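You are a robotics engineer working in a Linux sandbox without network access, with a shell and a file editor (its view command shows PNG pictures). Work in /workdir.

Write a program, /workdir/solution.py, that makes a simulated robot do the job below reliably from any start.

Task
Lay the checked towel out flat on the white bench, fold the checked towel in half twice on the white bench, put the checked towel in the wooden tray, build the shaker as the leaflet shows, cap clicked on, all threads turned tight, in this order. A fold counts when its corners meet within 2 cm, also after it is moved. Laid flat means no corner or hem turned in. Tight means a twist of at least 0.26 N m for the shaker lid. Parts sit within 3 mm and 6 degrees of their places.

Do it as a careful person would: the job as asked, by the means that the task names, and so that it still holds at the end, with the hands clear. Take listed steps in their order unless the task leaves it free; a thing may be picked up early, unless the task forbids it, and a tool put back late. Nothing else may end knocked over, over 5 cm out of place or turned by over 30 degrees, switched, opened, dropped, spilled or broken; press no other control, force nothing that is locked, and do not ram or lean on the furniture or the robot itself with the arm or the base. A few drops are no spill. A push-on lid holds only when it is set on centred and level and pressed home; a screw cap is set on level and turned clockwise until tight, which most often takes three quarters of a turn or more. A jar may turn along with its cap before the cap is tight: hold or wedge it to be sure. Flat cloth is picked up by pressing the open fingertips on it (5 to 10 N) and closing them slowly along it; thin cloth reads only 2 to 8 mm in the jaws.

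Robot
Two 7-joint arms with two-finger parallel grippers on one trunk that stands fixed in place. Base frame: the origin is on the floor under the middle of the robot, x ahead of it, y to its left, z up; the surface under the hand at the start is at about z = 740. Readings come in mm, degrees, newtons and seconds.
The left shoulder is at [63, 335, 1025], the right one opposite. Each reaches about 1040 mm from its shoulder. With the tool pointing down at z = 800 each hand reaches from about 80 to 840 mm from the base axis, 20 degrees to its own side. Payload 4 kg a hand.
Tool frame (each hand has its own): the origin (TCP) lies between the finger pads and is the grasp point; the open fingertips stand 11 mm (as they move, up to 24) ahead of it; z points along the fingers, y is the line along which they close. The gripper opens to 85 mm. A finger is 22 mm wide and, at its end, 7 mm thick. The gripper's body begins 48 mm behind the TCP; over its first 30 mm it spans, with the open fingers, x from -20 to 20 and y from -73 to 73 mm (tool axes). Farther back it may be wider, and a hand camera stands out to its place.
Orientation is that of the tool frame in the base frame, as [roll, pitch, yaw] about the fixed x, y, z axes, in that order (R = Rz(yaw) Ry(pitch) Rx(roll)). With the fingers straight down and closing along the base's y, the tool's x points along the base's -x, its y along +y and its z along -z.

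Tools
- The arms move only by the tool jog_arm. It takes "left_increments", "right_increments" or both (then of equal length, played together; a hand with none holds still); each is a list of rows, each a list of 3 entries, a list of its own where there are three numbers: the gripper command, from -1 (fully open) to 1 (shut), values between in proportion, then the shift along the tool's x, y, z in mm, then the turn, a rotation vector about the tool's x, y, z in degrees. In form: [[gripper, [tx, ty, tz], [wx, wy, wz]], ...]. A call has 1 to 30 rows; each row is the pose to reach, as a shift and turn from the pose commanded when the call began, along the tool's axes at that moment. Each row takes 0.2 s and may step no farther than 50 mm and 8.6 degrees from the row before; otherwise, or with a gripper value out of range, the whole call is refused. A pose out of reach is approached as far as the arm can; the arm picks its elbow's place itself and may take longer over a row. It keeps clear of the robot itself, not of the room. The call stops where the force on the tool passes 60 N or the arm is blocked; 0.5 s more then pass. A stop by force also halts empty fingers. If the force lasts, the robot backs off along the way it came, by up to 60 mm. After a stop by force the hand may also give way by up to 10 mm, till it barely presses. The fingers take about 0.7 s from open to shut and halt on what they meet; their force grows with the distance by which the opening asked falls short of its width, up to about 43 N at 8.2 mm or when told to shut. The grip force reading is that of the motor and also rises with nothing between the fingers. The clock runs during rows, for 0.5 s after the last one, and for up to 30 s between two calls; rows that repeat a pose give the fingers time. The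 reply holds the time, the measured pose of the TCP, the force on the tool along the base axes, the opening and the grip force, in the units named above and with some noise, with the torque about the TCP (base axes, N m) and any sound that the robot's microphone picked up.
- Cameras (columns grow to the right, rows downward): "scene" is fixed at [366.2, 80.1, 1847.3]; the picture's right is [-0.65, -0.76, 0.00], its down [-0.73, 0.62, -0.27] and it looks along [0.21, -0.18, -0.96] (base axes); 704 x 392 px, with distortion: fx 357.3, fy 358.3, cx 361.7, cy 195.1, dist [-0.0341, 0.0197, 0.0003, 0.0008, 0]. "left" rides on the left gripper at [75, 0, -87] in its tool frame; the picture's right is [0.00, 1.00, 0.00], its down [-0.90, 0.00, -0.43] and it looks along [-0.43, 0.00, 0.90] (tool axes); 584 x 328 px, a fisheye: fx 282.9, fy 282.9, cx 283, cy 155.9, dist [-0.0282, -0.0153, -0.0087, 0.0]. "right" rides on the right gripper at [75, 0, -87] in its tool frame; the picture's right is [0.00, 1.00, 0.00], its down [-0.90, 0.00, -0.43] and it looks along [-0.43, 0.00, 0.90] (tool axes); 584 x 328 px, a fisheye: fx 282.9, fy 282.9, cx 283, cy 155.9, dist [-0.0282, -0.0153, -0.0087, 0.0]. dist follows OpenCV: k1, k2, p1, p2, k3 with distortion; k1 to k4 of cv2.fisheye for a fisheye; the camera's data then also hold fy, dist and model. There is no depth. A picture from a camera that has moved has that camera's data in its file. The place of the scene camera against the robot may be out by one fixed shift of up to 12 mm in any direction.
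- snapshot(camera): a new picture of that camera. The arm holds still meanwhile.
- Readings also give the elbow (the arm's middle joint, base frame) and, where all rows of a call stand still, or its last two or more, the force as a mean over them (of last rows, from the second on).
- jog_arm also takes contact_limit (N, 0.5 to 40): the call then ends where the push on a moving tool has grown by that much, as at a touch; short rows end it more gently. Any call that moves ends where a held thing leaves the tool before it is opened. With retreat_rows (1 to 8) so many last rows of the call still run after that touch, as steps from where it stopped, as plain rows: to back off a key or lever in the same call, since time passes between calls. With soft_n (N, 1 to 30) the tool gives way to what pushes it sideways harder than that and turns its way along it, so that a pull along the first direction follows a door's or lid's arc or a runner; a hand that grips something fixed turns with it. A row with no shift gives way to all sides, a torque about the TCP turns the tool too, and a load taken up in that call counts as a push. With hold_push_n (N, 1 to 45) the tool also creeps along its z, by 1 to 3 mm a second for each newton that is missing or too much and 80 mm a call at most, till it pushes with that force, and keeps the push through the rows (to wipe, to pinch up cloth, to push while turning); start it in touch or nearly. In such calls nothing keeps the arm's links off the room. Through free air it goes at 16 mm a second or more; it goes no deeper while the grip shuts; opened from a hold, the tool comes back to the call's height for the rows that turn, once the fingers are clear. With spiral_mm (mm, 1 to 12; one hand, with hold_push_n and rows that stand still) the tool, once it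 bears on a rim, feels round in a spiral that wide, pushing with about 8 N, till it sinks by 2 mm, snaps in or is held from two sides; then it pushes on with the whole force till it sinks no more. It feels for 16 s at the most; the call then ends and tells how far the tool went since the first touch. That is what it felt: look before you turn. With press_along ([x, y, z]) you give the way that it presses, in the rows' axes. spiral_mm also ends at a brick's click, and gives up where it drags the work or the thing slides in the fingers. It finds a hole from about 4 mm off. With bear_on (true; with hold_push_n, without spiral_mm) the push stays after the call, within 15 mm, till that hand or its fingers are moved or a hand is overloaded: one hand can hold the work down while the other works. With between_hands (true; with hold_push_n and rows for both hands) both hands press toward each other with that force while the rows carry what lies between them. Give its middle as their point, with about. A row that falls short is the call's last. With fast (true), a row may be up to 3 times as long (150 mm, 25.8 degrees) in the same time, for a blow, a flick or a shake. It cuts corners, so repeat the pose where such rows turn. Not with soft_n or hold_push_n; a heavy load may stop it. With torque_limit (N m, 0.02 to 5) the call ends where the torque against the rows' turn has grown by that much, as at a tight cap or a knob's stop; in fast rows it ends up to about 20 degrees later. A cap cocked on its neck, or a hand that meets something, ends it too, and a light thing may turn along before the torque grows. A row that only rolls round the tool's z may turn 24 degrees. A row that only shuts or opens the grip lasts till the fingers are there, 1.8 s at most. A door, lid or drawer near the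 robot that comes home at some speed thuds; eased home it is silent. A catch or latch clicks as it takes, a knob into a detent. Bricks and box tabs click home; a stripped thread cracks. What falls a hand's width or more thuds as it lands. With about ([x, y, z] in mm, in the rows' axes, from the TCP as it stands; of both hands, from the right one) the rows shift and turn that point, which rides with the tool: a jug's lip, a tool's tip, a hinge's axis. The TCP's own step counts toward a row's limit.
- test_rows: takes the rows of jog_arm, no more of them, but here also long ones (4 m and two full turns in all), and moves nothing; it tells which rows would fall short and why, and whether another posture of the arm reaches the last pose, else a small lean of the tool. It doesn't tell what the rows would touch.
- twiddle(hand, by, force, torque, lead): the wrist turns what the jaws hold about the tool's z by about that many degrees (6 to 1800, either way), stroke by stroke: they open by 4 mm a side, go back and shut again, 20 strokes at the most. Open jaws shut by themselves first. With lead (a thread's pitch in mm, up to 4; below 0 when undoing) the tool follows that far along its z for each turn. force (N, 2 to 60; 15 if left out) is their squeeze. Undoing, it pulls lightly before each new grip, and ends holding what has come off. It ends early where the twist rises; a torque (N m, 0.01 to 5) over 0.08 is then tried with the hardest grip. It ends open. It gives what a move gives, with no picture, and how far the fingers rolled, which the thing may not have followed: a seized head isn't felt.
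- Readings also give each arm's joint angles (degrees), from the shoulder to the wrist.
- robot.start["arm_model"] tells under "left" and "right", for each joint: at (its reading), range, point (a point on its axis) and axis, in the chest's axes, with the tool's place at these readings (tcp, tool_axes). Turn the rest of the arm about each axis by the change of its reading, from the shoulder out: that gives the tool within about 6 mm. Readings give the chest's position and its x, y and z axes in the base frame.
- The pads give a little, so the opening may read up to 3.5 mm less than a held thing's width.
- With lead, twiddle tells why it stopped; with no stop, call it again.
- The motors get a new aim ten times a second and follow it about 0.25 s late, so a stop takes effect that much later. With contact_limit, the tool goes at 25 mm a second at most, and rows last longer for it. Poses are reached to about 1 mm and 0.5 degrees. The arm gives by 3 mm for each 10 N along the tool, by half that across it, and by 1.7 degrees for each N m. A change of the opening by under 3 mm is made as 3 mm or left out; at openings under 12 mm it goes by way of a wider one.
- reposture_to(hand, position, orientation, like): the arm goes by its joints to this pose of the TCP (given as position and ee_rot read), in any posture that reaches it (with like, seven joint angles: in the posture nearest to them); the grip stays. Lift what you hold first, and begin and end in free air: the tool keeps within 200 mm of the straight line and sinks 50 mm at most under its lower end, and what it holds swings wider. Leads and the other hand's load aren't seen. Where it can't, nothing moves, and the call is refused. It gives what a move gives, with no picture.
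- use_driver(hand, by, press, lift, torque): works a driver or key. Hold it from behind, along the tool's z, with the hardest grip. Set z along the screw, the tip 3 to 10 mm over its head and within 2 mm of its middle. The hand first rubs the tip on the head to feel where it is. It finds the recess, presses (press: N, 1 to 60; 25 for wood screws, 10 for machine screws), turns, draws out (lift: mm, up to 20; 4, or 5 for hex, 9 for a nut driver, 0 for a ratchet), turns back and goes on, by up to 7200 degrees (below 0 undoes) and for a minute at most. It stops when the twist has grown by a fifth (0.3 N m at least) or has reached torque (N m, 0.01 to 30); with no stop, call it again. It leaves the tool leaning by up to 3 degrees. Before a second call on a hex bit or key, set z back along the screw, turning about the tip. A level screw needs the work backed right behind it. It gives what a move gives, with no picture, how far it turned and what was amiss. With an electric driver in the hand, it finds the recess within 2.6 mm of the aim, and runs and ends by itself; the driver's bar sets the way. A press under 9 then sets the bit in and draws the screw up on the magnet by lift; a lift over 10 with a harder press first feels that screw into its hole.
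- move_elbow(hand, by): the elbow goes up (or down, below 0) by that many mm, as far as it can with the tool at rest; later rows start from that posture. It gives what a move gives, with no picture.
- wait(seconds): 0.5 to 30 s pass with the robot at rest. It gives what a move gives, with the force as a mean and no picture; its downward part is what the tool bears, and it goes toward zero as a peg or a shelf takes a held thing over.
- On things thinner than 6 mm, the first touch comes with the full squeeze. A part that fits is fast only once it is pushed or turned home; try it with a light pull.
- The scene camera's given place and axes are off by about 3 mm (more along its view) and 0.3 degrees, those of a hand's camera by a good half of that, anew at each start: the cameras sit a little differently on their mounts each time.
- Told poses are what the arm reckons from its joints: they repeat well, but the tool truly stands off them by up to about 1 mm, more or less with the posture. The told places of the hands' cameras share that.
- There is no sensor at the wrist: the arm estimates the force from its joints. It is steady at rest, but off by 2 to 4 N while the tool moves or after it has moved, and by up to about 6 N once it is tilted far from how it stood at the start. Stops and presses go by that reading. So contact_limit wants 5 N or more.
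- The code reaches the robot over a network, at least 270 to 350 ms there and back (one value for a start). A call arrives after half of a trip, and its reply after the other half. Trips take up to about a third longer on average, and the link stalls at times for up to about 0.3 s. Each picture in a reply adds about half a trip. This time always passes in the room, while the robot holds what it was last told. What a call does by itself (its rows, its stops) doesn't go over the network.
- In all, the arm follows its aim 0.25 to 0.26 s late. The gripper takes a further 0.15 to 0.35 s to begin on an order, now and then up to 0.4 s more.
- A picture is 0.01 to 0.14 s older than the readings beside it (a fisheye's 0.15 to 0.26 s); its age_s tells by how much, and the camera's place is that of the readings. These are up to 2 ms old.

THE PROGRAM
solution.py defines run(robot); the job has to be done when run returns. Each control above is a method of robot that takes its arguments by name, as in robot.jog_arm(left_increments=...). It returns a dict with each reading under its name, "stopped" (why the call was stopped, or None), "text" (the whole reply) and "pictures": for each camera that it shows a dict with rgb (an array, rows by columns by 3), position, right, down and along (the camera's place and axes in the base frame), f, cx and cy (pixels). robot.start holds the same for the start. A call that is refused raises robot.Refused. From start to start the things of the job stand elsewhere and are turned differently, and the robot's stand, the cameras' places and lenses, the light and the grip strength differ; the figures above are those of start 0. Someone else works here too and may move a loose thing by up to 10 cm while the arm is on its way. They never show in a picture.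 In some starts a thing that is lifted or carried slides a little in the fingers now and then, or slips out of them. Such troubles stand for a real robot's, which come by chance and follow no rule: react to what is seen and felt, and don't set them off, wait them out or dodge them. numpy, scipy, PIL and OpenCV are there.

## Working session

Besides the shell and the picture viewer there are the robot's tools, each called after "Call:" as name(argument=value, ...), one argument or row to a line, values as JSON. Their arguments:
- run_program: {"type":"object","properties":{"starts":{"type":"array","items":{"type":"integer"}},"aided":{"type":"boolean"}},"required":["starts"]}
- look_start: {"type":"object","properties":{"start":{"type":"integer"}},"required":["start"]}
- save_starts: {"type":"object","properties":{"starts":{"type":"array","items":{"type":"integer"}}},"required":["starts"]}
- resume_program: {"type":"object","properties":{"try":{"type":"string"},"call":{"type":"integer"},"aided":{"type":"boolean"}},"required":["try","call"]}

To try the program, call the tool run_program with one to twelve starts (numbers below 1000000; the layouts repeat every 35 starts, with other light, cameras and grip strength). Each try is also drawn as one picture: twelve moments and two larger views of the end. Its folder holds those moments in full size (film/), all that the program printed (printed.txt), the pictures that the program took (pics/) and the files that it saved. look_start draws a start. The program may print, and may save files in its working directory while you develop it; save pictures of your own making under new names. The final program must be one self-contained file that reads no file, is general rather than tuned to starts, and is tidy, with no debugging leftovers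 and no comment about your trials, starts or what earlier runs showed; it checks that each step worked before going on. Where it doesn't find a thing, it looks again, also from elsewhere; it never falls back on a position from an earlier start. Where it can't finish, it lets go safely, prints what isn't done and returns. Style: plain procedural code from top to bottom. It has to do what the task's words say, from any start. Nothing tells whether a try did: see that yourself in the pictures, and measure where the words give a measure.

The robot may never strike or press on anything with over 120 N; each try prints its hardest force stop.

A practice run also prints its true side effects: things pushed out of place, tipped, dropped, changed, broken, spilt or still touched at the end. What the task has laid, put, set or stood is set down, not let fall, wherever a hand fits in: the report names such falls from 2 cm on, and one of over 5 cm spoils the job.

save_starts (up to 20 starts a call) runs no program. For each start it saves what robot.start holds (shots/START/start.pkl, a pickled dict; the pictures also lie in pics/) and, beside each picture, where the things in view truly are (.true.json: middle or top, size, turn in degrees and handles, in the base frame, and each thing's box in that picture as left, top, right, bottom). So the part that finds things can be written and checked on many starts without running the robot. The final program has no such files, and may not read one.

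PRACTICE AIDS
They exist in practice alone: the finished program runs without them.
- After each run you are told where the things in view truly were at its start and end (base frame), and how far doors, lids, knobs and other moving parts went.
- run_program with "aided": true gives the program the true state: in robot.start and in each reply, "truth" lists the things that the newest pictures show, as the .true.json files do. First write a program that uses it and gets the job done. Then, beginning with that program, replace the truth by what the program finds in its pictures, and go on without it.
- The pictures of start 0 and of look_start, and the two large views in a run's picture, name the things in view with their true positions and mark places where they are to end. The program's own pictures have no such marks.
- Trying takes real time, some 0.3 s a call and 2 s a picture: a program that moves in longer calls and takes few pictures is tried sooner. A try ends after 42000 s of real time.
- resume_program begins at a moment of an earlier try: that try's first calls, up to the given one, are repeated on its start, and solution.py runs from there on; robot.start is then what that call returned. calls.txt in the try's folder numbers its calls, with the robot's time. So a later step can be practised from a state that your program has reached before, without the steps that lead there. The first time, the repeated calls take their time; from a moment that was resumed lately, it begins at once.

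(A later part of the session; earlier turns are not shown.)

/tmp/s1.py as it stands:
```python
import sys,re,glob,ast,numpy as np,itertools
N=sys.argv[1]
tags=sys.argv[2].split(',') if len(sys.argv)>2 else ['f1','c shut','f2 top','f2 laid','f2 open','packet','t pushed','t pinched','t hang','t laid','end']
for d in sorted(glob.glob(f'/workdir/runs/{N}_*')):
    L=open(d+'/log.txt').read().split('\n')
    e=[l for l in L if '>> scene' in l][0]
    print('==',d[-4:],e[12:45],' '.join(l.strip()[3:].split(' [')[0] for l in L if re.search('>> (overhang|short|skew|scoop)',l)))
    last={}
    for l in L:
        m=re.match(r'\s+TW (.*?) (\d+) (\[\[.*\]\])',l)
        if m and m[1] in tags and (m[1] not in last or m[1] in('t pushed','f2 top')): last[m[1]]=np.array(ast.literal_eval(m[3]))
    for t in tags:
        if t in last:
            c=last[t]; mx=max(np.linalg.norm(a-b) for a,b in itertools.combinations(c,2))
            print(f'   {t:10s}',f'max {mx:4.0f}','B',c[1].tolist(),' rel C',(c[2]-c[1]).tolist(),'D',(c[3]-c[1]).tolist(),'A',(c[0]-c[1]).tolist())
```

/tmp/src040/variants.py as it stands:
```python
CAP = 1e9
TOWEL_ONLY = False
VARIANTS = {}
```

```bash
cd /workdir; cat src/z_dev.py src/variants.py build.py; python3 /tmp/s1.py 041 "f2 laid,f2 open,packet,t pushed,t pinched,end"
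```

```text
import time, traceback
LOG = open("log.txt", "w")
DEV = dict(n=0, pics=0, tag="", t0=time.time())
SHORT = {"wire mixing ball": "ball", "strainer": "strainer", "carry ring": "ring", "shaker lid": "lid", "spout cap": "cap", "shaker bottle": "bottle"}


class Cap(BaseException):
    pass


def log(*a):
    print(*a, file=LOG, flush=True)


def log_reply(control, arguments, reply):
    DEV["n"] += 1
    if reply["t"] > CAP:
        raise Cap()
    who = [f.name for f in traceback.extract_stack()[:-2] if f.name not in ("play", "move", "call")][-2:]
    for h in HANDS:
        if arguments.get("hand") == h or h + "_increments" in arguments:
            log(DEV["n"], "t", reply["t"], h[0], reply[h + "_position"], [round(v) for v in reply[h + "_ee_rot"]], "F", reply[h + "_force"], "gap", reply[h + "_finger_gap"], reply[h + "_finger_force"], "q", [round(v) for v in reply[h + "_joint angles"]], "el", [round(v) for v in reply[h + "_elbow"]], "/".join(who), reply["stopped"] or "")
    for text in reply["text"].split("\n"):
        if text and not text.startswith(("t:", "left_", "right_", "chest", "left joints allow", "right joints allow", "hardest", "stops so far", "stopped")):
            log("    !!", text)


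def mark(tag):
    DEV["tag"] = tag


def log_snap(hand, reply):
    DEV["n"] += 1
    log(DEV["n"], "snap", hand, gap(hand), DEV["tag"])
    for t in reply.get("truth", []):
        if t["name"] == "checked towel":
            log("   TW", DEV["tag"], DEV["n"], [[int(a) for a in c] for c in t["own_corners"]], t["lies_open"], t["top_z"])
        elif t["name"] in SHORT:
            log("   AT", SHORT[t["name"]], t["centre"], t["tilt"], t["yaw"], t["foot_top_z"])
        elif t["name"] == "shaker leaflet":
            log("   LF", t["centre"], t["yaw"], t["tilt"])
        elif t["name"] == "linen tray":
            log("   TR", t["top"], t["yaw"] + 90)


def tw(tag, hand):
    mark(tag)
    snap(hand)
    mark("")


def which(robot):
    st = robot.start
    v = np.array(st["left_position"][:2] + st["right_position"][:2] + list(st["pictures"]["scene"]["position"]) + list(st["pictures"]["right"]["position"]) + list(st["pictures"]["left"]["position"]))
    s = min(TAB, key=lambda s: np.linalg.norm(np.array(TAB[s]) - v))
    return s if np.linalg.norm(np.array(TAB[s]) - v) < 2 else None


def dump_towel():
    p = np.array([scene["edge"] + 200, scene["middle"][1] - 280, 1000])
    rise(); swing("right", p, lean("right", p, 0))
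    p = np.r_[scene["middle"] + [0, 100], 1000]
    move("left", np.r_[max(pos("left")[0], 380), pos("left")[1], 960]); swing("left", p, lean("left", p, -90)); jaws("left", 85)
    outline = towel_outline([snap("left")], scene["middle"], 330)
    if outline is not None and outline.mean(0)[1] < tray_rim(0, 500):
        c = outline[np.linalg.norm(outline - outline.mean(0), axis=1).argmin()]
        pinch({"left": (c, -90)}, 60)
        sweep({"left": np.r_[c, 1130]}, 9)
        sweep({"left": np.r_[scene["tray"][0] + [0, 60], 1130]}, 9)
        sweep({"left": np.r_[scene["tray"][0] + [0, 40], 830]}, 8)
        let_go(["left"], 50, 160)


def trials(name, offsets):
    grip = None
    for off in offsets:
        if grip is None:
            grip = grasp(name)
            if not bring(name, grip, scene["work"]):
                grip = None
                continue
        work = scene["work"]
        scene["work"] = work + off
        ok = seat(name, grip)
        scene["work"] = work
        log("    >> TRIAL", name, off, ok)
        if ok:
            z = TOP + SEATS[name][0] + grip[2] + 0.3
            play({"right": [(np.r_[work + grip[:2], z], rot("right"), 72)] * 4 + [(np.r_[work + grip[:2], z], rot("right"), 0)] * 5})
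            if off is offsets[-1]:
                jaws("right", 72); rise(); del loose[name]
                return
            move("right", pos("right") + 45 * UP, step=10)
        else:
            rise(TOP + 190 + grip[2])
            set_down(name, grip, side_place())
            grip = None


def trial_run(v):
    stand_bottle()
    fit("strainer", set_on)
    true_up_camera()
    for name in ("ring", "lid"):
        if v.get(name):
            trials(name, v[name])


def dev_run(steps):
    s = which(now["robot"])
    v = VARIANTS.get(s, {})
    globals().update(v)
    log("    >> variant", s, v)
    try:
        try:
            if v.get("SKIP"):
                make_room(find_scene())
                raise Trouble("skipped")
            for name, step in steps[:4]:
                log("    >> STEP", name, now["reply"]["t"])
                step()
        except Trouble as e:
            log("    !! TROUBLE", e, [f.name for f in traceback.extract_tb(e.__traceback__)])
            print("TROUBLE", e)
            if not v.get("SKIP"):
                tw("trouble", "left"); snap("right")
                let_go_safely()
            if not TOWEL_ONLY:
                dump_towel()
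        if not TOWEL_ONLY:
            log("    >> STEP shaker", now["reply"]["t"])
            trial_run(v) if v.get("ring") or v.get("lid") else build_shaker()
        log("    >> STEP end", now["reply"]["t"])
    except Cap:
        log("    !! CAP")
    except Exception as e:
        log("    !! EXC", traceback.format_exc())
        print("EXC", traceback.format_exc().split("\n")[-2][:100])
        let_go_safely()
CAP = 1e9
TOWEL_ONLY = True
VARIANTS = {s: dict(X1=12, X3=14) for s in (0, 2, 9, 17, 23, 27)}
import sys,re
src=''.join(open('/workdir/src/'+f).read() for f in('a_motion.py','b_eyes.py','c_towel.py','d_shaker.py'))
if sys.argv[1]=='dev':
    src+=open('/workdir/src/z_dev.py').read()+'\n\n'+open('/workdir/which.py').readline()+open('/workdir/src/variants.py').read()
else:
    src=''.join(l for l in src.splitlines(True) if not l.rstrip().endswith('#dev'))
open(sys.argv[2] if len(sys.argv)>2 else '/workdir/solution.py','w').write(src)
== art0  [540. -94.] 331.1 [776, 809] (ar overhang 2.3 scoop 8.0 scoop 2.7 short 40 short 25 overhang 4.0
   f2 laid    max   49 B [350, -101, 741]  rel C [-1, 0, 2] D [15, 13, 42] A [16, 13, 44]
   f2 open    max    7 B [347, -100, 741]  rel C [-1, 0, 2] D [4, -5, 2] A [1, 0, 6]
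   packet     max    7 B [347, -100, 741]  rel C [-1, 0, 2] D [4, -5, 2] A [1, 0, 6]
   t pushed   max    8 B [311, -105, 737]  rel C [-1, 0, 1] D [4, -5, 4] A [0, 0, 6]
   t pinched  max   12 B [317, -103, 766]  rel C [-1, 0, 3] D [1, -6, 1] A [4, -1, 11]
   end        max    9 B [475, 136, 747]  rel C [3, 0, 2] D [7, -5, 2] A [1, 0, 5]
== art1  [593. -99.] 382.6 [838, 806] (ar overhang 2.4 scoop 2.4 short 47 short 9 overhang 4.5
   f2 laid    max   53 B [408, -125, 741]  rel C [2, -8, 0] D [14, 6, 45] A [17, 5, 49]
   f2 open    max   20 B [407, -122, 741]  rel C [2, -8, 0] D [9, -18, 1] A [10, -17, 3]
   packet     max   20 B [407, -122, 741]  rel C [2, -8, 0] D [9, -18, 1] A [10, -17, 3]
   t pushed   max   20 B [359, -110, 738]  rel C [2, -8, 1] D [8, -18, 4] A [8, -17, 6]
   t pinched  max   20 B [369, -105, 768]  rel C [0, -9, 2] D [2, -20, 1] A [2, -18, 3]
   end        max   18 B [487, 181, 747]  rel C [0, -7, 1] D [1, -18, 2] A [-1, -14, 3]
== rt14  [489. -98.] 279.0 [754, 746] (ar overhang 2.4 scoop 2.4 short 70 overhang 1.6 short 3 short 3 overhang 2.4 short 7 short 7 short 7 short 5 overhang 6.4
   f2 laid    max   48 B [331, -118, 741]  rel C [0, 0, 2] D [9, 19, 42] A [10, 19, 43]
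   f2 open    max   16 B [315, -118, 741]  rel C [1, 0, 2] D [3, 8, 4] A [0, 5, 15]
   packet     max   16 B [315, -118, 741]  rel C [1, 0, 2] D [3, 8, 4] A [0, 5, 15]
   t pushed   max   23 B [260, -126, 725]  rel C [-4, -1, 7] D [-6, 14, 9] A [-16, 15, -4]
   t pinched  max   31 B [256, -121, 761]  rel C [9, -6, 13] D [11, 10, 13] A [21, -13, 18]
   end        max   23 B [371, 121, 747]  rel C [1, -1, 2] D [0, 16, 3] A [4, -7, 4]
== rt17  [ 437. -195.] 228.7 [670, 686] ( overhang 2.4 scoop 2.4 short 13 short 12 overhang 4.5
   f2 laid    max   44 B [226, -215, 741]  rel C [-3, -7, 2] D [3, 5, 42] A [3, 5, 44]
   f2 open    max   13 B [226, -215, 741]  rel C [-3, -7, 1] D [-2, -12, 3] A [-2, -10, 4]
   packet     max   13 B [226, -215, 741]  rel C [-3, -7, 1] D [-2, -12, 3] A [-2, -10, 4]
   t pushed   max   13 B [216, -216, 740]  rel C [-4, -6, 1] D [-3, -12, 2] A [-2, -10, 4]
   t pinched  max   18 B [229, -213, 766]  rel C [-3, -5, 6] D [-4, -11, 12] A [-2, -9, 15]
   end        max   12 B [375, 43, 747]  rel C [-2, -5, 2] D [-3, -11, 3] A [-6, -6, 4]
== art2  [ 590. -199.] 382.4 [833, 842] ( overhang 2.9 scoop 2.5 short 21 short 15 overhang 4.4
   f2 laid    max   52 B [386, -221, 741]  rel C [-4, -3, 2] D [2, 18, 46] A [4, 18, 49]
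   f2 open    max    9 B [384, -217, 741]  rel C [-3, -4, 2] D [-4, -8, 3] A [-3, -6, 5]
   packet     max    9 B [384, -217, 741]  rel C [-3, -4, 2] D [-4, -8, 3] A [-3, -6, 5]
   t pushed   max    9 B [364, -215, 739]  rel C [-4, -4, 1] D [-4, -8, 3] A [-4, -6, 5]
   t pinched  max   14 B [371, -214, 767]  rel C [-3, -2, 5] D [-3, -7, 8] A [2, -4, 13]
   end        max    9 B [575, 83, 747]  rel C [0, -3, 1] D [-2, -8, 3] A [-3, -4, 4]
== rt20  [ 447. -151.] 230.1 [647, 663] ( overhang 2.8 scoop 3.2 short 54 short 20 overhang 4.3
   f2 laid    max   44 B [265, -168, 741]  rel C [-1, -3, 2] D [6, 17, 38] A [7, 17, 40]
   f2 open    max   12 B [265, -168, 741]  rel C [-1, -3, 2] D [-1, 0, 3] A [1, 6, 9]
   packet     max   12 B [265, -168, 741]  rel C [-1, -3, 2] D [-1, 0, 3] A [1, 6, 9]
   t pushed   max   13 B [212, -172, 738]  rel C [-2, -3, 2] D [-1, 0, 4] A [0, 6, 11]
   t pinched  max   13 B [228, -168, 771]  rel C [-2, -1, 7] D [-2, -2, 10] A [-2, 4, 12]
   end        max   11 B [347, 85, 747]  rel C [-1, 1, 2] D [-1, 0, 3] A [-3, 8, 7]
== rt21  [ 542. -149.] 328.3 [773, 815] ( overhang 2.4 scoop 2.7 short 51 short 23 overhang 4.5
   f2 laid    max   43 B [366, -179, 741]  rel C [-4, -2, 2] D [1, 9, 42] A [-1, 10, 41]
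   f2 open    max   12 B [366, -177, 741]  rel C [-4, -3, 2] D [-4, -11, 3] A [-5, -5, 6]
   packet     max   12 B [366, -177, 741]  rel C [-4, -3, 2] D [-4, -11, 3] A [-5, -5, 6]
   t pushed   max   12 B [318, -192, 740]  rel C [-3, -3, 2] D [-2, -11, 3] A [-4, -5, 6]
   t pinched  max   15 B [325, -192, 754]  rel C [-4, -1, 7] D [-4, -10, 9] A [-3, -4, 14]
   end        max   12 B [471, 86, 747]  rel C [-5, -1, 1] D [-7, -9, 3] A [-10, -1, 6]
== rt23  [ 538. -198.] 330.0 [801, 793] ( overhang 2.4 scoop 2.9 short 27 short 13 overhang 4.8
   f2 laid    max   50 B [339, -227, 741]  rel C [-3, -4, 2] D [4, 15, 45] A [5, 15, 47]
   f2 open    max    9 B [339, -227, 741]  rel C [-3, -4, 2] D [-1, -8, 3] A [-1, -4, 5]
   packet     max    9 B [339, -227, 741]  rel C [-3, -4, 2] D [-1, -8, 3] A [-1, -4, 5]
   t pushed   max    9 B [312, -222, 737]  rel C [-3, -4, 1] D [-2, -8, 4] A [-1, -5, 6]
   t pinched  max   16 B [318, -220, 763]  rel C [-2, -2, 5] D [-2, -8, 7] A [7, -2, 14]
   end        max    8 B [516, 49, 747]  rel C [-1, -2, 2] D [0, -7, 3] A [-2, -2, 6]
== rt27  [592. -49.] 380.8 [836, 844] (ar overhang 2.9 scoop 4.5 short 29 overhang 0.0 overhang 0.0 overhang 0.0 overhang 0.0
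   f2 laid    max   47 B [390, -49, 741]  rel C [-1, -7, 1] D [11, 5, 42] A [13, 5, 44]
   f2 open    max   15 B [390, -50, 741]  rel C [-1, -6, 2] D [3, -14, 3] A [4, -7, 11]
   packet     max   15 B [390, -50, 741]  rel C [-1, -6, 2] D [3, -14, 3] A [4, -7, 11]
   t pushed   max   15 B [389, -50, 741]  rel C [-1, -6, 2] D [3, -14, 3] A [4, -7, 11]
== rt28  [ 540. -153.] 330.6 [770, 786] ( overhang 2.4 scoop 10.0 scoop 3.6 short 72 short 14 overhang 4.1
   f2 laid    max   49 B [385, -156, 743]  rel C [1, -3, 2] D [12, -21, 42] A [9, -21, 43]
   f2 open    max   40 B [376, -160, 743]  rel C [2, -4, 1] D [6, -40, -2] A [3, -36, 8]
   packet     max   40 B [376, -160, 743]  rel C [2, -4, 1] D [6, -40, -2] A [3, -36, 8]
   t pushed   max   40 B [304, -167, 736]  rel C [2, -3, 2] D [7, -39, 0] A [1, -35, 8]
   t pinched  max   40 B [316, -165, 769]  rel C [0, 0, 1] D [0, -40, -3] A [5, -34, 11]
   end        max   37 B [517, 103, 747]  rel C [2, 5, 2] D [8, -31, 0] A [0, -26, 5]
== rt32  [589. -49.] 380.7 [836, 836] (ar overhang 2.5 scoop 4.7 short 61 short 24 overhang 4.3
   f2 laid    max   42 B [423, -63, 744]  rel C [-1, -3, 2] D [8, 9, 40] A [6, 10, 40]
   f2 open    max   10 B [423, -64, 742]  rel C [-1, -2, 1] D [2, -10, 2] A [-1, -1, 5]
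   packet     max   10 B [423, -64, 742]  rel C [-1, -2, 1] D [2, -10, 2] A [-1, -1, 5]
   t pushed   max   13 B [363, -71, 739]  rel C [0, -4, 2] D [3, -12, 5] A [-1, -2, 5]
   t pinched  max   12 B [369, -71, 765]  rel C [0, -1, 3] D [1, -9, 4] A [-2, 1, 9]
   end        max   12 B [465, 203, 749]  rel C [2, -1, 2] D [3, -9, 3] A [-1, 2, 4]
== art9  [ 492. -201.] 281.1 [702, 694] ( overhang 2.7 scoop 2.7 short 34 short 13 overhang 4.3
   f2 laid    max   43 B [296, -199, 746]  rel C [-1, -7, 3] D [15, 7, 38] A [15, 7, 40]
   f2 open    max   15 B [294, -197, 741]  rel C [0, -7, 2] D [6, -13, 3] A [5, -9, 6]
   packet     max   15 B [294, -197, 741]  rel C [0, -7, 2] D [6, -13, 3] A [5, -9, 6]
   t pushed   max   14 B [261, -195, 740]  rel C [-1, -7, 2] D [5, -13, 4] A [4, -10, 7]
   t pinched  max   14 B [275, -193, 769]  rel C [-2, -6, 3] D [0, -14, 3] A [0, -10, 7]
   end        max   13 B [362, 82, 747]  rel C [0, -5, 1] D [3, -13, 2] A [-2, -6, 3]
```

```bash
cd /workdir; grep -n "STEP putting" runs/041_start27/log.txt; sed -n '/STEP putting/,$p' runs/041_start27/log.txt | cut -c1-260 | head -90; cat /tmp/g1.py; cat /tmp/h1.py
```

```text
474:    >> STEP putting the towel in the tray 235.7
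    >> STEP putting the towel in the tray 235.7
107 t 241.4 l [637.4, 236.5, 1019.5] [180, 0, -90] F [-1.2, -0.7, -0.6] gap 85.1 0.0 q [9, 40, 0, 53, 0, 87, 81] el [329, 293, 1346] look_at_tray/swing 
108 snap left 85.1 tray
   TW tray 108 [[394, -57, 752], [390, -50, 741], [389, -56, 743], [393, -64, 744]] 0.27 766.0
   TR [641.0, 288.0, 746.0] 8.0
   AT bottle [646.0, -349.0, 823.0] 0 -88.0 [748.0, 898.0]
   AT ball [464.0, -275.0, 768.0] 0 -88.0 [749.0, 787.0]
   AT strainer [554.0, -272.0, 767.0] 0 -88.0 [748.0, 787.0]
   AT ring [555.0, -356.0, 752.0] 0 -88.0 [748.0, 756.0]
   AT lid [404.0, -348.0, 764.0] 11 65.0 [738.0, 790.0]
   AT cap [828.0, -358.0, 750.0] 0 -16.0 [740.0, 760.0]
    >> tray (array([641.52658325, 286.98935812]), np.float64(7.5))
109 t 244.1 r [653.7, -183.2, 960.3] [180, 0, 0] F [0.1, 0.1, 0.2] gap 70.4 0.1 q [13, 46, -2, 53, 2, 81, -14] el [355, -268, 1318] put_in_tray/take_packet 
110 t 251.8 l [368.5, -27.7, 870.0] [-138, 0, -90] F [-1.3, 0.3, 2.0] gap 85.1 0.1 q [73, 33, -2, 120, 74, 43, -48] el [133, 114, 1378] take_packet/swing 
111 t 254.6 r [653.4, -13.2, 758.3] [-180, 0, 0] F [1.6, -1.7, 1.1] gap 70.4 0.0 q [27, 66, -1, 47, 1, 66, -28] el [404, -157, 1194] put_in_tray/take_packet 
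112 snap left 85.1 t pushed
   TW t pushed 112 [[394, -57, 752], [390, -50, 741], [389, -56, 743], [393, -64, 744]] 0.27 766.0
   TR [641.0, 288.0, 746.0] 8.0
   AT bottle [646.0, -349.0, 823.0] 0 -88.0 [748.0, 898.0]
   AT ball [464.0, -275.0, 768.0] 0 -88.0 [749.0, 787.0]
   AT strainer [554.0, -272.0, 767.0] 0 -88.0 [748.0, 787.0]
   AT ring [555.0, -356.0, 752.0] 0 -88.0 [748.0, 756.0]
   AT lid [404.0, -348.0, 764.0] 11 65.0 [738.0, 790.0]
   AT cap [828.0, -358.0, 750.0] 0 -16.0 [740.0, 760.0]
   LF [946.0, -87.0, 873.0] -92.0 0
    >> short 29 [387. -58.]
113 t 258.8 r [607.9, -13.1, 758.5] [-180, 0, 0] F [2.5, -0.1, -0.9] gap 70.4 0.4 q [29, 60, -1, 61, 1, 58, -31] el [382, -156, 1233] put_in_tray/take_packet 
114 snap left 85.1 t pushed
   TW t pushed 114 [[393, -57, 752], [389, -50, 741], [388, -56, 743], [392, -64, 744]] 0.26 767.0
   TR [641.0, 288.0, 746.0] 8.0
   AT bottle [646.0, -349.0, 823.0] 0 -88.0 [748.0, 898.0]
   AT ball [464.0, -275.0, 768.0] 0 -88.0 [749.0, 787.0]
   AT strainer [554.0, -272.0, 767.0] 0 -88.0 [748.0, 787.0]
   AT ring [555.0, -356.0, 752.0] 0 -88.0 [748.0, 756.0]
   AT lid [404.0, -348.0, 764.0] 11 65.0 [738.0, 790.0]
   AT cap [828.0, -358.0, 750.0] 0 -16.0 [740.0, 760.0]
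   LF [946.0, -87.0, 873.0] -92.0 0
    >> shift [-23.   0.] 11 [-38.   2.]
    >> hem [350. -56.]
115 t 260.4 l [362.3, -25.2, 825.8] [-138, 0, -90] F [-2.3, 0.6, 2.1] gap 85.1 0.0 q [82, 39, 9, 122, 81, 35, -60] el [104, 69, 1352] take_packet/grip_overhang 
116 t 261.7 l [362.5, -26.2, 783.8] [-138, 0, -90] F [-2.3, 0.7, 2.3] gap 85.1 0.1 q [84, 46, 13, 122, 89, 31, -72] el [97, 30, 1318] take_packet/grip_overhang 
117 t 264.2 l [361.5, -25.6, 744.5] [-138, 0, -90] F [-0.6, 0.5, 2.3] gap 85.1 0.1 q [84, 52, 12, 122, 97, 32, -82] el [103, 1, 1284] take_packet/grip_overhang 
118 t 266.5 l [404.0, -24.8, 786.3] [-138, 0, -90] F [-2.2, 0.6, 2.4] gap 85.1 0.1 q [80, 46, 15, 120, 93, 28, -70] el [121, 33, 1316] take_packet/grip_overhang 
119 snap left 85.1 under
   TW under 119 [[393, -57, 752], [389, -50, 741], [388, -56, 743], [392, -64, 744]] 0.26 767.0
   TR [641.0, 288.0, 746.0] 8.0
   AT bottle [646.0, -349.0, 823.0] 0 -88.0 [748.0, 898.0]
   AT ball [464.0, -275.0, 768.0] 0 -88.0 [749.0, 787.0]
   AT strainer [554.0, -272.0, 767.0] 0 -88.0 [748.0, 787.0]
   AT ring [555.0, -356.0, 752.0] 0 -88.0 [748.0, 756.0]
   AT lid [404.0, -348.0, 764.0] 11 65.0 [738.0, 790.0]
   AT cap [828.0, -358.0, 750.0] 0 -16.0 [740.0, 760.0]
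   LF [946.0, -87.0, 873.0] -92.0 0
120 t 271.1 l [366.5, -26.5, 767.5] [-138, 0, -90] F [-1.7, 1.0, 2.3] gap 0.0 23.0 q [84, 48, 14, 121, 90, 30, -73] el [97, 16, 1303] take_packet/grip_overhang 
    >> overhang 0.0
121 snap left 0.0 missed
   TW missed 121 [[393, -57, 752], [389, -50, 741], [388, -56, 743], [392, -64, 744]] 0.26 767.0
   TR [641.0, 288.0, 746.0] 8.0
   AT bottle [646.0, -349.0, 823.0] 0 -88.0 [748.0, 898.0]
   AT ball [464.0, -275.0, 768.0] 0 -88.0 [749.0, 787.0]
   AT strainer [554.0, -272.0, 767.0] 0 -88.0 [748.0, 787.0]
   AT ring [555.0, -356.0, 752.0] 0 -88.0 [748.0, 756.0]
   AT lid [404.0, -348.0, 764.0] 11 65.0 [738.0, 790.0]
   AT cap [828.0, -358.0, 750.0] 0 -16.0 [740.0, 760.0]
   LF [946.0, -87.0, 873.0] -92.0 0
122 t 276.7 l [362.0, -24.9, 826.1] [-138, 0, -90] F [-1.8, 0.7, 2.0] gap 85.1 0.1 q [81, 39, 9, 122, 81, 35, -60] el [105, 70, 1352] take_packet/grip_overhang 
123 t 277.9 l [369.1, -27.5, 870.0] [-138, 0, -90] F [-1.6, 0.6, 1.4] gap 85.1 0.0 q [75, 33, 1, 120, 74, 41, -48] el [124, 113, 1379] put_in_tray/take_packet 
124 snap left 85.1 t pushed
   TW t pushed 124 [[393, -57, 752], [389, -50, 741], [388, -56, 743], [392, -64, 744]] 0.26 767.0
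   TR [641.0, 288.0, 746.0] 8.0
   AT bottle [646.0, -349.0, 823.0] 0 -88.0 [748.0, 898.0]
   AT ball [464.0, -275.0, 768.0] 0 -88.0 [749.0, 787.0]
   AT strainer [554.0, -272.0, 767.0] 0 -88.0 [748.0, 787.0]
   AT ring [555.0, -356.0, 752.0] 0 -88.0 [748.0, 756.0]
   AT lid [404.0, -348.0, 764.0] 11 65.0 [738.0, 790.0]
   AT cap [828.0, -358.0, 750.0] 0 -16.0 [740.0, 760.0]
   LF [946.0, -87.0, 873.0] -92.0 0
    >> hem [350. -56.]
125 t 279.5 l [362.2, -25.7, 826.0] [-138, 0, -90] F [-2.1, 1.8, 2.8] gap 85.1 0.0 q [80, 39, 7, 122, 81, 36, -60] el [111, 70, 1352] take_packet/grip_overhang 
126 t 280.7 l [362.7, -25.9, 783.6] [-138, 0, -90] F [-0.8, 1.3, 3.4] gap 85.1 0.0 q [81, 46, 8, 122, 89, 35, -71] el [114, 34, 1319] take_packet/grip_overhang 
127 t 283.2 l [362.2, -25.9, 744.7] [-138, 0, -90] F [-1.8, 1.6, 2.9] gap 85.1 0.1 q [80, 52, 8, 122, 97, 35, -80] el [120, 5, 1285] take_packet/grip_overhang 
128 t 285.5 l [403.6, -24.6, 786.2] [-138, 0, -90] F [-1.9, 1.2, 1.3] gap 85.1 0.0 q [76, 46, 10, 120, 93, 32, -68] el [137, 38, 1318] take_packet/grip_overhang 
129 snap left 85.1 under
   TW under 129 [[393, -57, 752], [389, -50, 741], [388, -56, 743], [392, -64, 744]] 0.26 767.0
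   TR [641.0, 288.0, 746.0] 8.0
   AT bottle [646.0, -349.0, 823.0] 0 -88.0 [748.0, 898.0]
   AT ball [464.0, -275.0, 768.0] 0 -88.0 [749.0, 787.0]
   AT strainer [554.0, -272.0, 767.0] 0 -88.0 [748.0, 787.0]
   AT ring [555.0, -356.0, 752.0] 0 -88.0 [748.0, 756.0]
   AT lid [404.0, -348.0, 764.0] 11 65.0 [738.0, 790.0]
import sys;sys.path.insert(0,'/workdir')
from ov2 import *
n=int(sys.argv[1]);ims=[]
for spec in sys.argv[2].split(','):
    s,tag,k=spec.split(':')
    r=[r for r in runs(n) if st(r)==int(s)][0]
    d=[d for d in shots(r) if d['tag']==tag][int(k)]
    im=cv2.imread(d['f']);cv2.putText(im,spec,(2,14),0,.5,(255,0,255),1);ims.append(im)
sheet(ims,int(sys.argv[3]))
import sys;sys.path.insert(0,'/workdir')
from ov2 import *
# ortho views at a tag with true corners
n=int(sys.argv[1]);tags=sys.argv[2].split(',');ims=[]
want=list(map(int,sys.argv[4].split(','))) if len(sys.argv)>4 else None
for r in runs(n):
    if want and st(r) not in want: continue
    S=shots(r)
    for t in tags:
        k=[d for d in S if d['tag']==t and 'T' in d]
        if not k: continue
        d=k[0];c=np.array(d['T'])[:,:2].mean(0)+[110,70]
        ims.append(ortho([d],c,150,750,0.8,label=f"{st(r)} {t}"))
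sheet(ims,int(sys.argv[3]))
```

```bash
cd /workdir; for s in 28 1; do echo == $s; sed -n '/STEP the second/,/STEP putting/p' runs/041_start$s/log.txt | grep -E ">>|TW|!!" | cut -c1-200; done; echo == 14;  sed -n '/f2 laid/,$p' runs/041_start14/log.txt | grep -E ">>|TW|!!" | cut -c1-200
```

```text
== 28
    >> STEP the second fold 127.4
    >> left side 0
   TW under 50 [[326, -4, 779], [318, -296, 744], [322, -303, 744], [323, -7, 779]] 0.51 779.0
    >> overhang 2.4
   TW c shut 52 [[329, -7, 779], [317, -294, 743], [319, -298, 744], [326, -7, 780]] 0.51 780.0
   TW rod 56 [[339, -25, 837], [317, -294, 743], [319, -298, 744], [336, -26, 838]] 0.47 838.0
    >> rod end moved [1. 3.]
   TW scoop 59 [[339, -26, 837], [317, -294, 743], [319, -298, 744], [337, -26, 838]] 0.47 838.0
    >> scoop 10.0
   TW scooped 62 [[339, -25, 837], [320, -285, 743], [322, -289, 745], [337, -26, 837]] 0.45 837.0
   TW rod 65 [[339, -26, 837], [322, -284, 743], [324, -288, 745], [337, -26, 837]] 0.47 837.0
    >> rod end moved [-3.  8.]
   TW scoop 68 [[339, -25, 837], [322, -284, 743], [324, -288, 745], [337, -26, 837]] 0.47 837.0
    >> scoop 3.6
   TW scooped 71 [[339, -26, 837], [325, -282, 743], [327, -285, 744], [337, -26, 838]] 0.45 838.0
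   TW f2 top 75 [[370, -13, 909], [385, -175, 743], [387, -178, 745], [372, -14, 909]] 0.3 909.0
   TW f2 top 76 [[370, -14, 909], [385, -175, 743], [387, -178, 745], [372, -14, 909]] 0.3 909.0
    >> base [ 403.7781976  -145.66811526] [ 601.49696565 -136.76913404]
    >> corners [ 380. -179.] [ 606. -169.]
    >> corners [ 380. -179.] [ 606. -169.]
    >> corners [ 380. -179.] [ 606. -169.]
   TW f2 pull 80 [[395, -106, 838], [385, -156, 743], [386, -159, 744], [397, -106, 838]] 0.28 864.0
   TW f2 pull 81 [[395, -106, 838], [385, -156, 743], [386, -159, 744], [397, -106, 838]] 0.28 864.0
    >> outer [array([], dtype=float64), array([-15., -21.])]
    >> corners [ 380. -197.] [ 606. -187.]
   TW f2 pull 83 [[395, -158, 810], [385, -156, 743], [386, -159, 744], [397, -158, 809]] 0.25 832.0
   TW f2 pull 84 [[395, -158, 810], [385, -156, 743], [386, -159, 744], [397, -158, 809]] 0.25 832.0
    >> outer [array([], dtype=float64), array([ 2., -3.])]
    >> corners [ 380. -198.] [ 606. -188.]
   TW f2 low 86 [[394, -172, 795], [385, -156, 743], [386, -159, 744], [396, -172, 794]] 0.24 805.0
    >> corners [ 380. -196.] [ 606. -188.]
   TW f2 low 88 [[393, -177, 788], [385, -156, 743], [386, -160, 744], [397, -177, 787]] 0.25 790.0
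    >> corners [ 380. -195.] [ 606. -188.]
   TW f2 laid 90 [[394, -177, 786], [385, -156, 743], [386, -159, 745], [397, -177, 785]] 0.25 787.0
   TW f2 far off 92 [[385, -180, 784], [376, -160, 742], [378, -163, 744], [388, -180, 783]] 0.26 784.0
   TW f2 open 94 [[379, -196, 751], [376, -160, 743], [378, -164, 744], [382, -200, 741]] 0.28 765.0
   TW packet 97 [[379, -196, 751], [376, -160, 743], [378, -164, 744], [382, -200, 741]] 0.28 765.0
    >> packet [4 4 4 4 4 0 0 0]
    >> STEP putting the towel in the tray 231.7
== 1
    >> STEP the second fold 139.3
    >> left side 6
   TW under 62 [[382, 56, 784], [368, -238, 741], [370, -247, 741], [377, 48, 781]] 0.51 784.0
    >> overhang 2.4
   TW c shut 65 [[382, 53, 786], [362, -230, 738], [363, -237, 739], [379, 52, 785]] 0.51 786.0
   TW rod 69 [[393, 33, 844], [361, -225, 737], [361, -233, 739], [390, 31, 842]] 0.47 844.0
    >> rod end moved [2. 8.]
   TW scoop 72 [[392, 33, 844], [361, -225, 737], [361, -233, 739], [389, 31, 842]] 0.47 844.0
    >> scoop 2.4
   TW scooped 77 [[393, 33, 844], [363, -221, 740], [365, -229, 741], [390, 31, 842]] 0.45 844.0
   TW f2 top 81 [[422, 40, 913], [408, -124, 741], [410, -132, 741], [419, 39, 910]] 0.33 914.0
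   TW f2 top 82 [[422, 40, 913], [408, -124, 741], [410, -132, 741], [419, 39, 910]] 0.33 915.0
    >> base [ 433.74768092 -100.06694662] [ 634.66936654 -104.53185739]
    >> corners [ 408. -132.] [ 637. -137.]
    >> corners [ 408. -132.] [ 637. -137.]
    >> corners [ 408. -132.] [ 637. -137.]
   TW f2 pull 86 [[425, -61, 840], [408, -124, 741], [410, -132, 741], [422, -60, 837]] 0.27 857.0
   TW f2 pull 87 [[425, -61, 841], [408, -124, 741], [410, -132, 741], [422, -60, 837]] 0.27 857.0
    >> outer [array([-1., -2.]), array([-0., -0.])]
    >> corners [ 408. -133.] [ 637. -137.]
   TW f2 pull 89 [[425, -95, 814], [408, -124, 741], [410, -132, 741], [422, -94, 810]] 0.27 827.0
   TW f2 pull 90 [[425, -95, 814], [408, -124, 741], [410, -132, 741], [422, -94, 810]] 0.27 828.0
    >> outer [array([ 0., -1.]), array([-0.,  0.])]
    >> corners [ 408. -133.] [ 637. -137.]
   TW f2 low 92 [[425, -112, 798], [408, -123, 741], [410, -131, 741], [422, -111, 794]] 0.26 802.0
    >> corners [ 408. -133.] [ 637. -137.]
   TW f2 low 94 [[424, -119, 791], [408, -124, 741], [410, -132, 741], [421, -117, 787]] 0.26 793.0
    >> corners [ 408. -133.] [ 637. -137.]
   TW f2 laid 96 [[425, -120, 790], [408, -125, 741], [410, -133, 741], [422, -119, 786]] 0.26 791.0
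   TW f2 far off 98 [[425, -120, 790], [408, -125, 741], [410, -133, 741], [422, -119, 786]] 0.26 791.0
   TW f2 open 100 [[417, -139, 744], [407, -122, 741], [409, -130, 741], [416, -140, 742]] 0.27 770.0
   TW packet 103 [[417, -139, 744], [407, -122, 741], [409, -130, 741], [416, -140, 742]] 0.27 770.0
    >> packet [4 4 4 4 4 0 0 0]
    >> STEP putting the towel in the tray 239.3
== 14
   TW f2 laid 96 [[341, -99, 784], [331, -118, 741], [331, -118, 743], [340, -99, 783]] 0.25 789.0
   TW f2 far off 98 [[336, -99, 784], [327, -118, 741], [327, -118, 743], [336, -100, 783]] 0.25 785.0
   TW f2 open 100 [[315, -113, 756], [315, -118, 741], [316, -118, 743], [318, -110, 745]] 0.26 763.0
   TW packet 103 [[315, -113, 756], [315, -118, 741], [316, -118, 743], [318, -110, 745]] 0.26 763.0
    >> packet [3 3 3 3 3 0 0 0]
    >> STEP putting the towel in the tray 234.3
   TW tray 105 [[315, -113, 756], [315, -118, 741], [316, -118, 743], [318, -110, 745]] 0.26 763.0
    >> tray (array([486.61832751, 218.00884387]), np.float64(6.0))
   TW t pushed 109 [[315, -113, 756], [315, -118, 741], [316, -118, 743], [318, -110, 745]] 0.26 763.0
    >> short 70 [ 327. -115.]
   TW t pushed 111 [[283, -120, 755], [284, -124, 741], [284, -124, 743], [286, -117, 744]] 0.25 765.0
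    >> shift [-56.   0.] 4 [-72.  -3.]
    >> hem [ 255. -117.]
   TW under 116 [[283, -120, 755], [284, -124, 741], [284, -124, 743], [286, -117, 744]] 0.25 765.0
    >> overhang 1.6
   TW missed 119 [[279, -121, 761], [280, -124, 741], [280, -124, 743], [283, -114, 744]] 0.25 765.0
   TW t pushed 122 [[270, -119, 742], [281, -125, 741], [281, -125, 742], [282, -113, 744]] 0.26 765.0
    >> short 3 [ 255. -117.]
   TW t pushed 124 [[270, -119, 742], [281, -125, 741], [281, -125, 742], [282, -113, 744]] 0.26 765.0
    >> shift [-2.  0.] 7 [0. 0.]
    >> short 3 [ 255. -117.]
   TW t pushed 126 [[269, -119, 742], [280, -125, 741], [281, -125, 742], [281, -113, 744]] 0.26 765.0
    >> shift [-3.  0.] 8 [-1.  0.]
    >> hem [ 254. -117.]
   TW under 131 [[272, -119, 756], [280, -125, 741], [281, -125, 743], [281, -113, 745]] 0.25 765.0
    >> overhang 2.4
   TW missed 134 [[281, -120, 755], [269, -126, 741], [269, -126, 742], [270, -113, 747]] 0.26 768.0
   TW t pushed 137 [[248, -110, 725], [265, -125, 727], [261, -126, 735], [259, -111, 737]] 0.26 764.0
    >> short 7 [ 254. -117.]
   TW t pushed 139 [[248, -110, 725], [265, -125, 727], [261, -126, 735], [259, -111, 736]] 0.26 764.0
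    >> shift [-6.  0.] 10 [-0. -0.]
    >> short 7 [ 254. -117.]
   TW t pushed 141 [[248, -110, 724], [265, -125, 727], [261, -126, 734], [259, -111, 736]] 0.26 764.0
    >> shift [-6.  0.] 11 [0. 0.]
    >> short 7 [ 254. -117.]
   TW t pushed 143 [[247, -111, 723], [263, -126, 727], [259, -127, 734], [258, -112, 736]] 0.26 765.0
    >> shift [-6.  0.] 11 [-2. -1.]
    >> short 5 [ 252. -118.]
   TW t pushed 145 [[244, -111, 721], [260, -126, 725], [256, -127, 732], [254, -112, 734]] 0.26 765.0
    >> shift [-4.  0.] 11 [-4. -0.]
    >> hem [ 248. -118.]
   TW under 150 [[269, -136, 765], [255, -123, 757], [260, -127, 766], [265, -111, 769]] 0.25 780.0
    >> overhang 6.4
   TW t pinched 152 [[277, -134, 779], [256, -121, 761], [265, -127, 774], [267, -111, 774]] 0.25 784.0
   TW t hang 156 [[661, 189, 1054], [631, 202, 1053], [646, 194, 1056], [649, 210, 1057]] 0.07 1058.0
   TW t laid 159 [[412, 122, 787], [382, 130, 770], [394, 122, 779], [396, 137, 781]] 0.24 787.0
   TW end 162 [[375, 114, 751], [371, 121, 747], [372, 120, 749], [371, 137, 750]] 0.26 771.0
    >> in tray [ -2. -24.]
    >> STEP end 359.1
```

```bash
cd /workdir; cat ov2.py ld.py ed.py; ls runs/040_start1043 runs/041_start28; ls runs/040_start1043/pics | wc -l; ls runs/039_start1033/pics | wc -l
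```

```text
from ld import *
def ortho(ds,c,half=260,z=743,step=1.5,marks=(),label=''):
    pts=m.grid(c,half,z,step);ims=[];ws=[]
    for d in ds:
        p=pic(d);im=m.sample(p,pts);dist=np.linalg.norm(pts[...,:2]-p['position'][:2],axis=-1)
        ims.append(np.nan_to_num(im));ws.append(np.isfinite(im).all(-1)/(1+(dist/100)**8))
    ws=np.array(ws)+1e-12;im=(np.array(ims)*ws[...,None]).sum(0)/ws.sum(0)[...,None]
    im=np.ascontiguousarray(np.uint8(np.clip(im*220,0,255))[::-1,::-1,::-1]);n=im.shape[0]
    px=lambda q:(int(round(n-1-(q[1]-c[1]+half)/step)),int(round(n-1-(q[0]-c[0]+half)/step)))
    d=ds[-1]
    if 'T' in d:
        for q,t in zip(d['T'],'ABCD'): cv2.circle(im,px(q),3,(0,0,255),-1);cv2.putText(im,t,px(q),0,0.45,(0,0,255),1)
    for q,col in marks: cv2.drawMarker(im,px(q),col,cv2.MARKER_CROSS,8,1)
    cv2.putText(im,label,(2,12),0,0.45,(255,0,255),1)
    return im
def sheet(ims,cols,out='/tmp/v.png'):
    h=max(i.shape[0] for i in ims);w=max(i.shape[1] for i in ims)
    ims=[np.pad(i,((0,h-i.shape[0]),(0,w-i.shape[1]),(0,0))) for i in ims]
    while len(ims)%cols: ims.append(np.zeros_like(ims[0]))
    cv2.imwrite(out,np.vstack([np.hstack(ims[i:i+cols]) for i in range(0,len(ims),cols)]))
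def runs(n): return sorted(glob.glob(f'/workdir/runs/{n:03d}_start*'),key=lambda r:int(r.split('start')[-1]))
def st(r): return int(r.split('start')[-1])
def bench(r): return np.array(truth(st(r)%35)['white bench']['top'][:2])
def pairs(r,tags):
    S=shots(r);return [(a,b) for a,b in zip(S,S[1:]) if a['tag']==b['tag'] and a['tag'] in tags and a['cam']=='left' and b['cam']=='right' and b['n']==a['n']+1]
def oldpair(r,tag):
    import ds
    I=ds.items(r);k=[i for i,d in enumerate(I) if d['tag']==tag]
    return (I[k[0]-1],I[k[0]]) if k else None
import sys,os,importlib.util,glob,re,json,warnings,numpy as np,cv2
sys.path.insert(0,'/workdir');warnings.simplefilter('ignore')
from lib0 import loadpic,truth
from mont import mont
m=type(sys)('m')
exec(''.join(open('/workdir/src/'+f).read() for f in('a_motion.py','b_eyes.py','c_towel.py','d_shaker.py')),m.__dict__)
m.log=lambda *a:None;m.mark=lambda t:None
def shots(run):
    fs=sorted(glob.glob(run+'/pics/*.png'))[3:];out=[]
    for l in open(run+'/log.txt'):
        k=re.match(r'(\d+) snap (\w+) (\S+) (.*)',l)
        if k:
            if len(out)>=len(fs): break
            out.append(dict(f=fs[len(out)],n=int(k[1]),cam=k[2],gap=float(k[3]),tag=k[4].strip(),at={},run=run))
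        k=re.match(r'\s+TW .* (\[\[.*\]\]) (\S+) (\S+)',l)
        if k: out[-1].update(T=np.array(json.loads(k[1])),open=float(k[2]),top=float(k[3]))
        k=re.match(r'\s+AT (\w+) (\[.*?\]) (\S+) (\S+) (\[.*?\])',l)
        if k: out[-1]['at'][k[1]]=(np.array(json.loads(k[2])),float(k[3]),float(k[4]),json.loads(k[5]))
        k=re.match(r'\s+TR (\[.*?\]) (\S+)',l)
        if k: out[-1]['tray']=(np.array(json.loads(k[1])),float(k[2]))
    return out
def pic(d): return m.prepared(loadpic(d['f']),d['gap'])
def tagged(run,tag): return [d for d in shots(run) if d['tag']==tag]
def sub(f,a,b):
    s=open(f).read(); assert s.count(a)>=1,(f,a[:60]); open(f,'w').write(s.replace(a,b,1))
def between(f,a,b,new):
    s=open(f).read(); i=s.index(a); j=s.index(b,i); open(f,'w').write(s[:i]+new+s[j:])
A='/workdir/src/a_motion.py';C='/workdir/src/c_towel.py';B='/workdir/src/b_eyes.py';D='/workdir/src/d_shaker.py';Z='/workdir/src/z_dev.py'
runs/040_start1043:
calls.txt
film
film.png
log.txt
pics
printed.txt
solution.py

runs/041_start28:
calls.txt
film
film.png
log.txt
pics
printed.txt
solution.py
128
126
```

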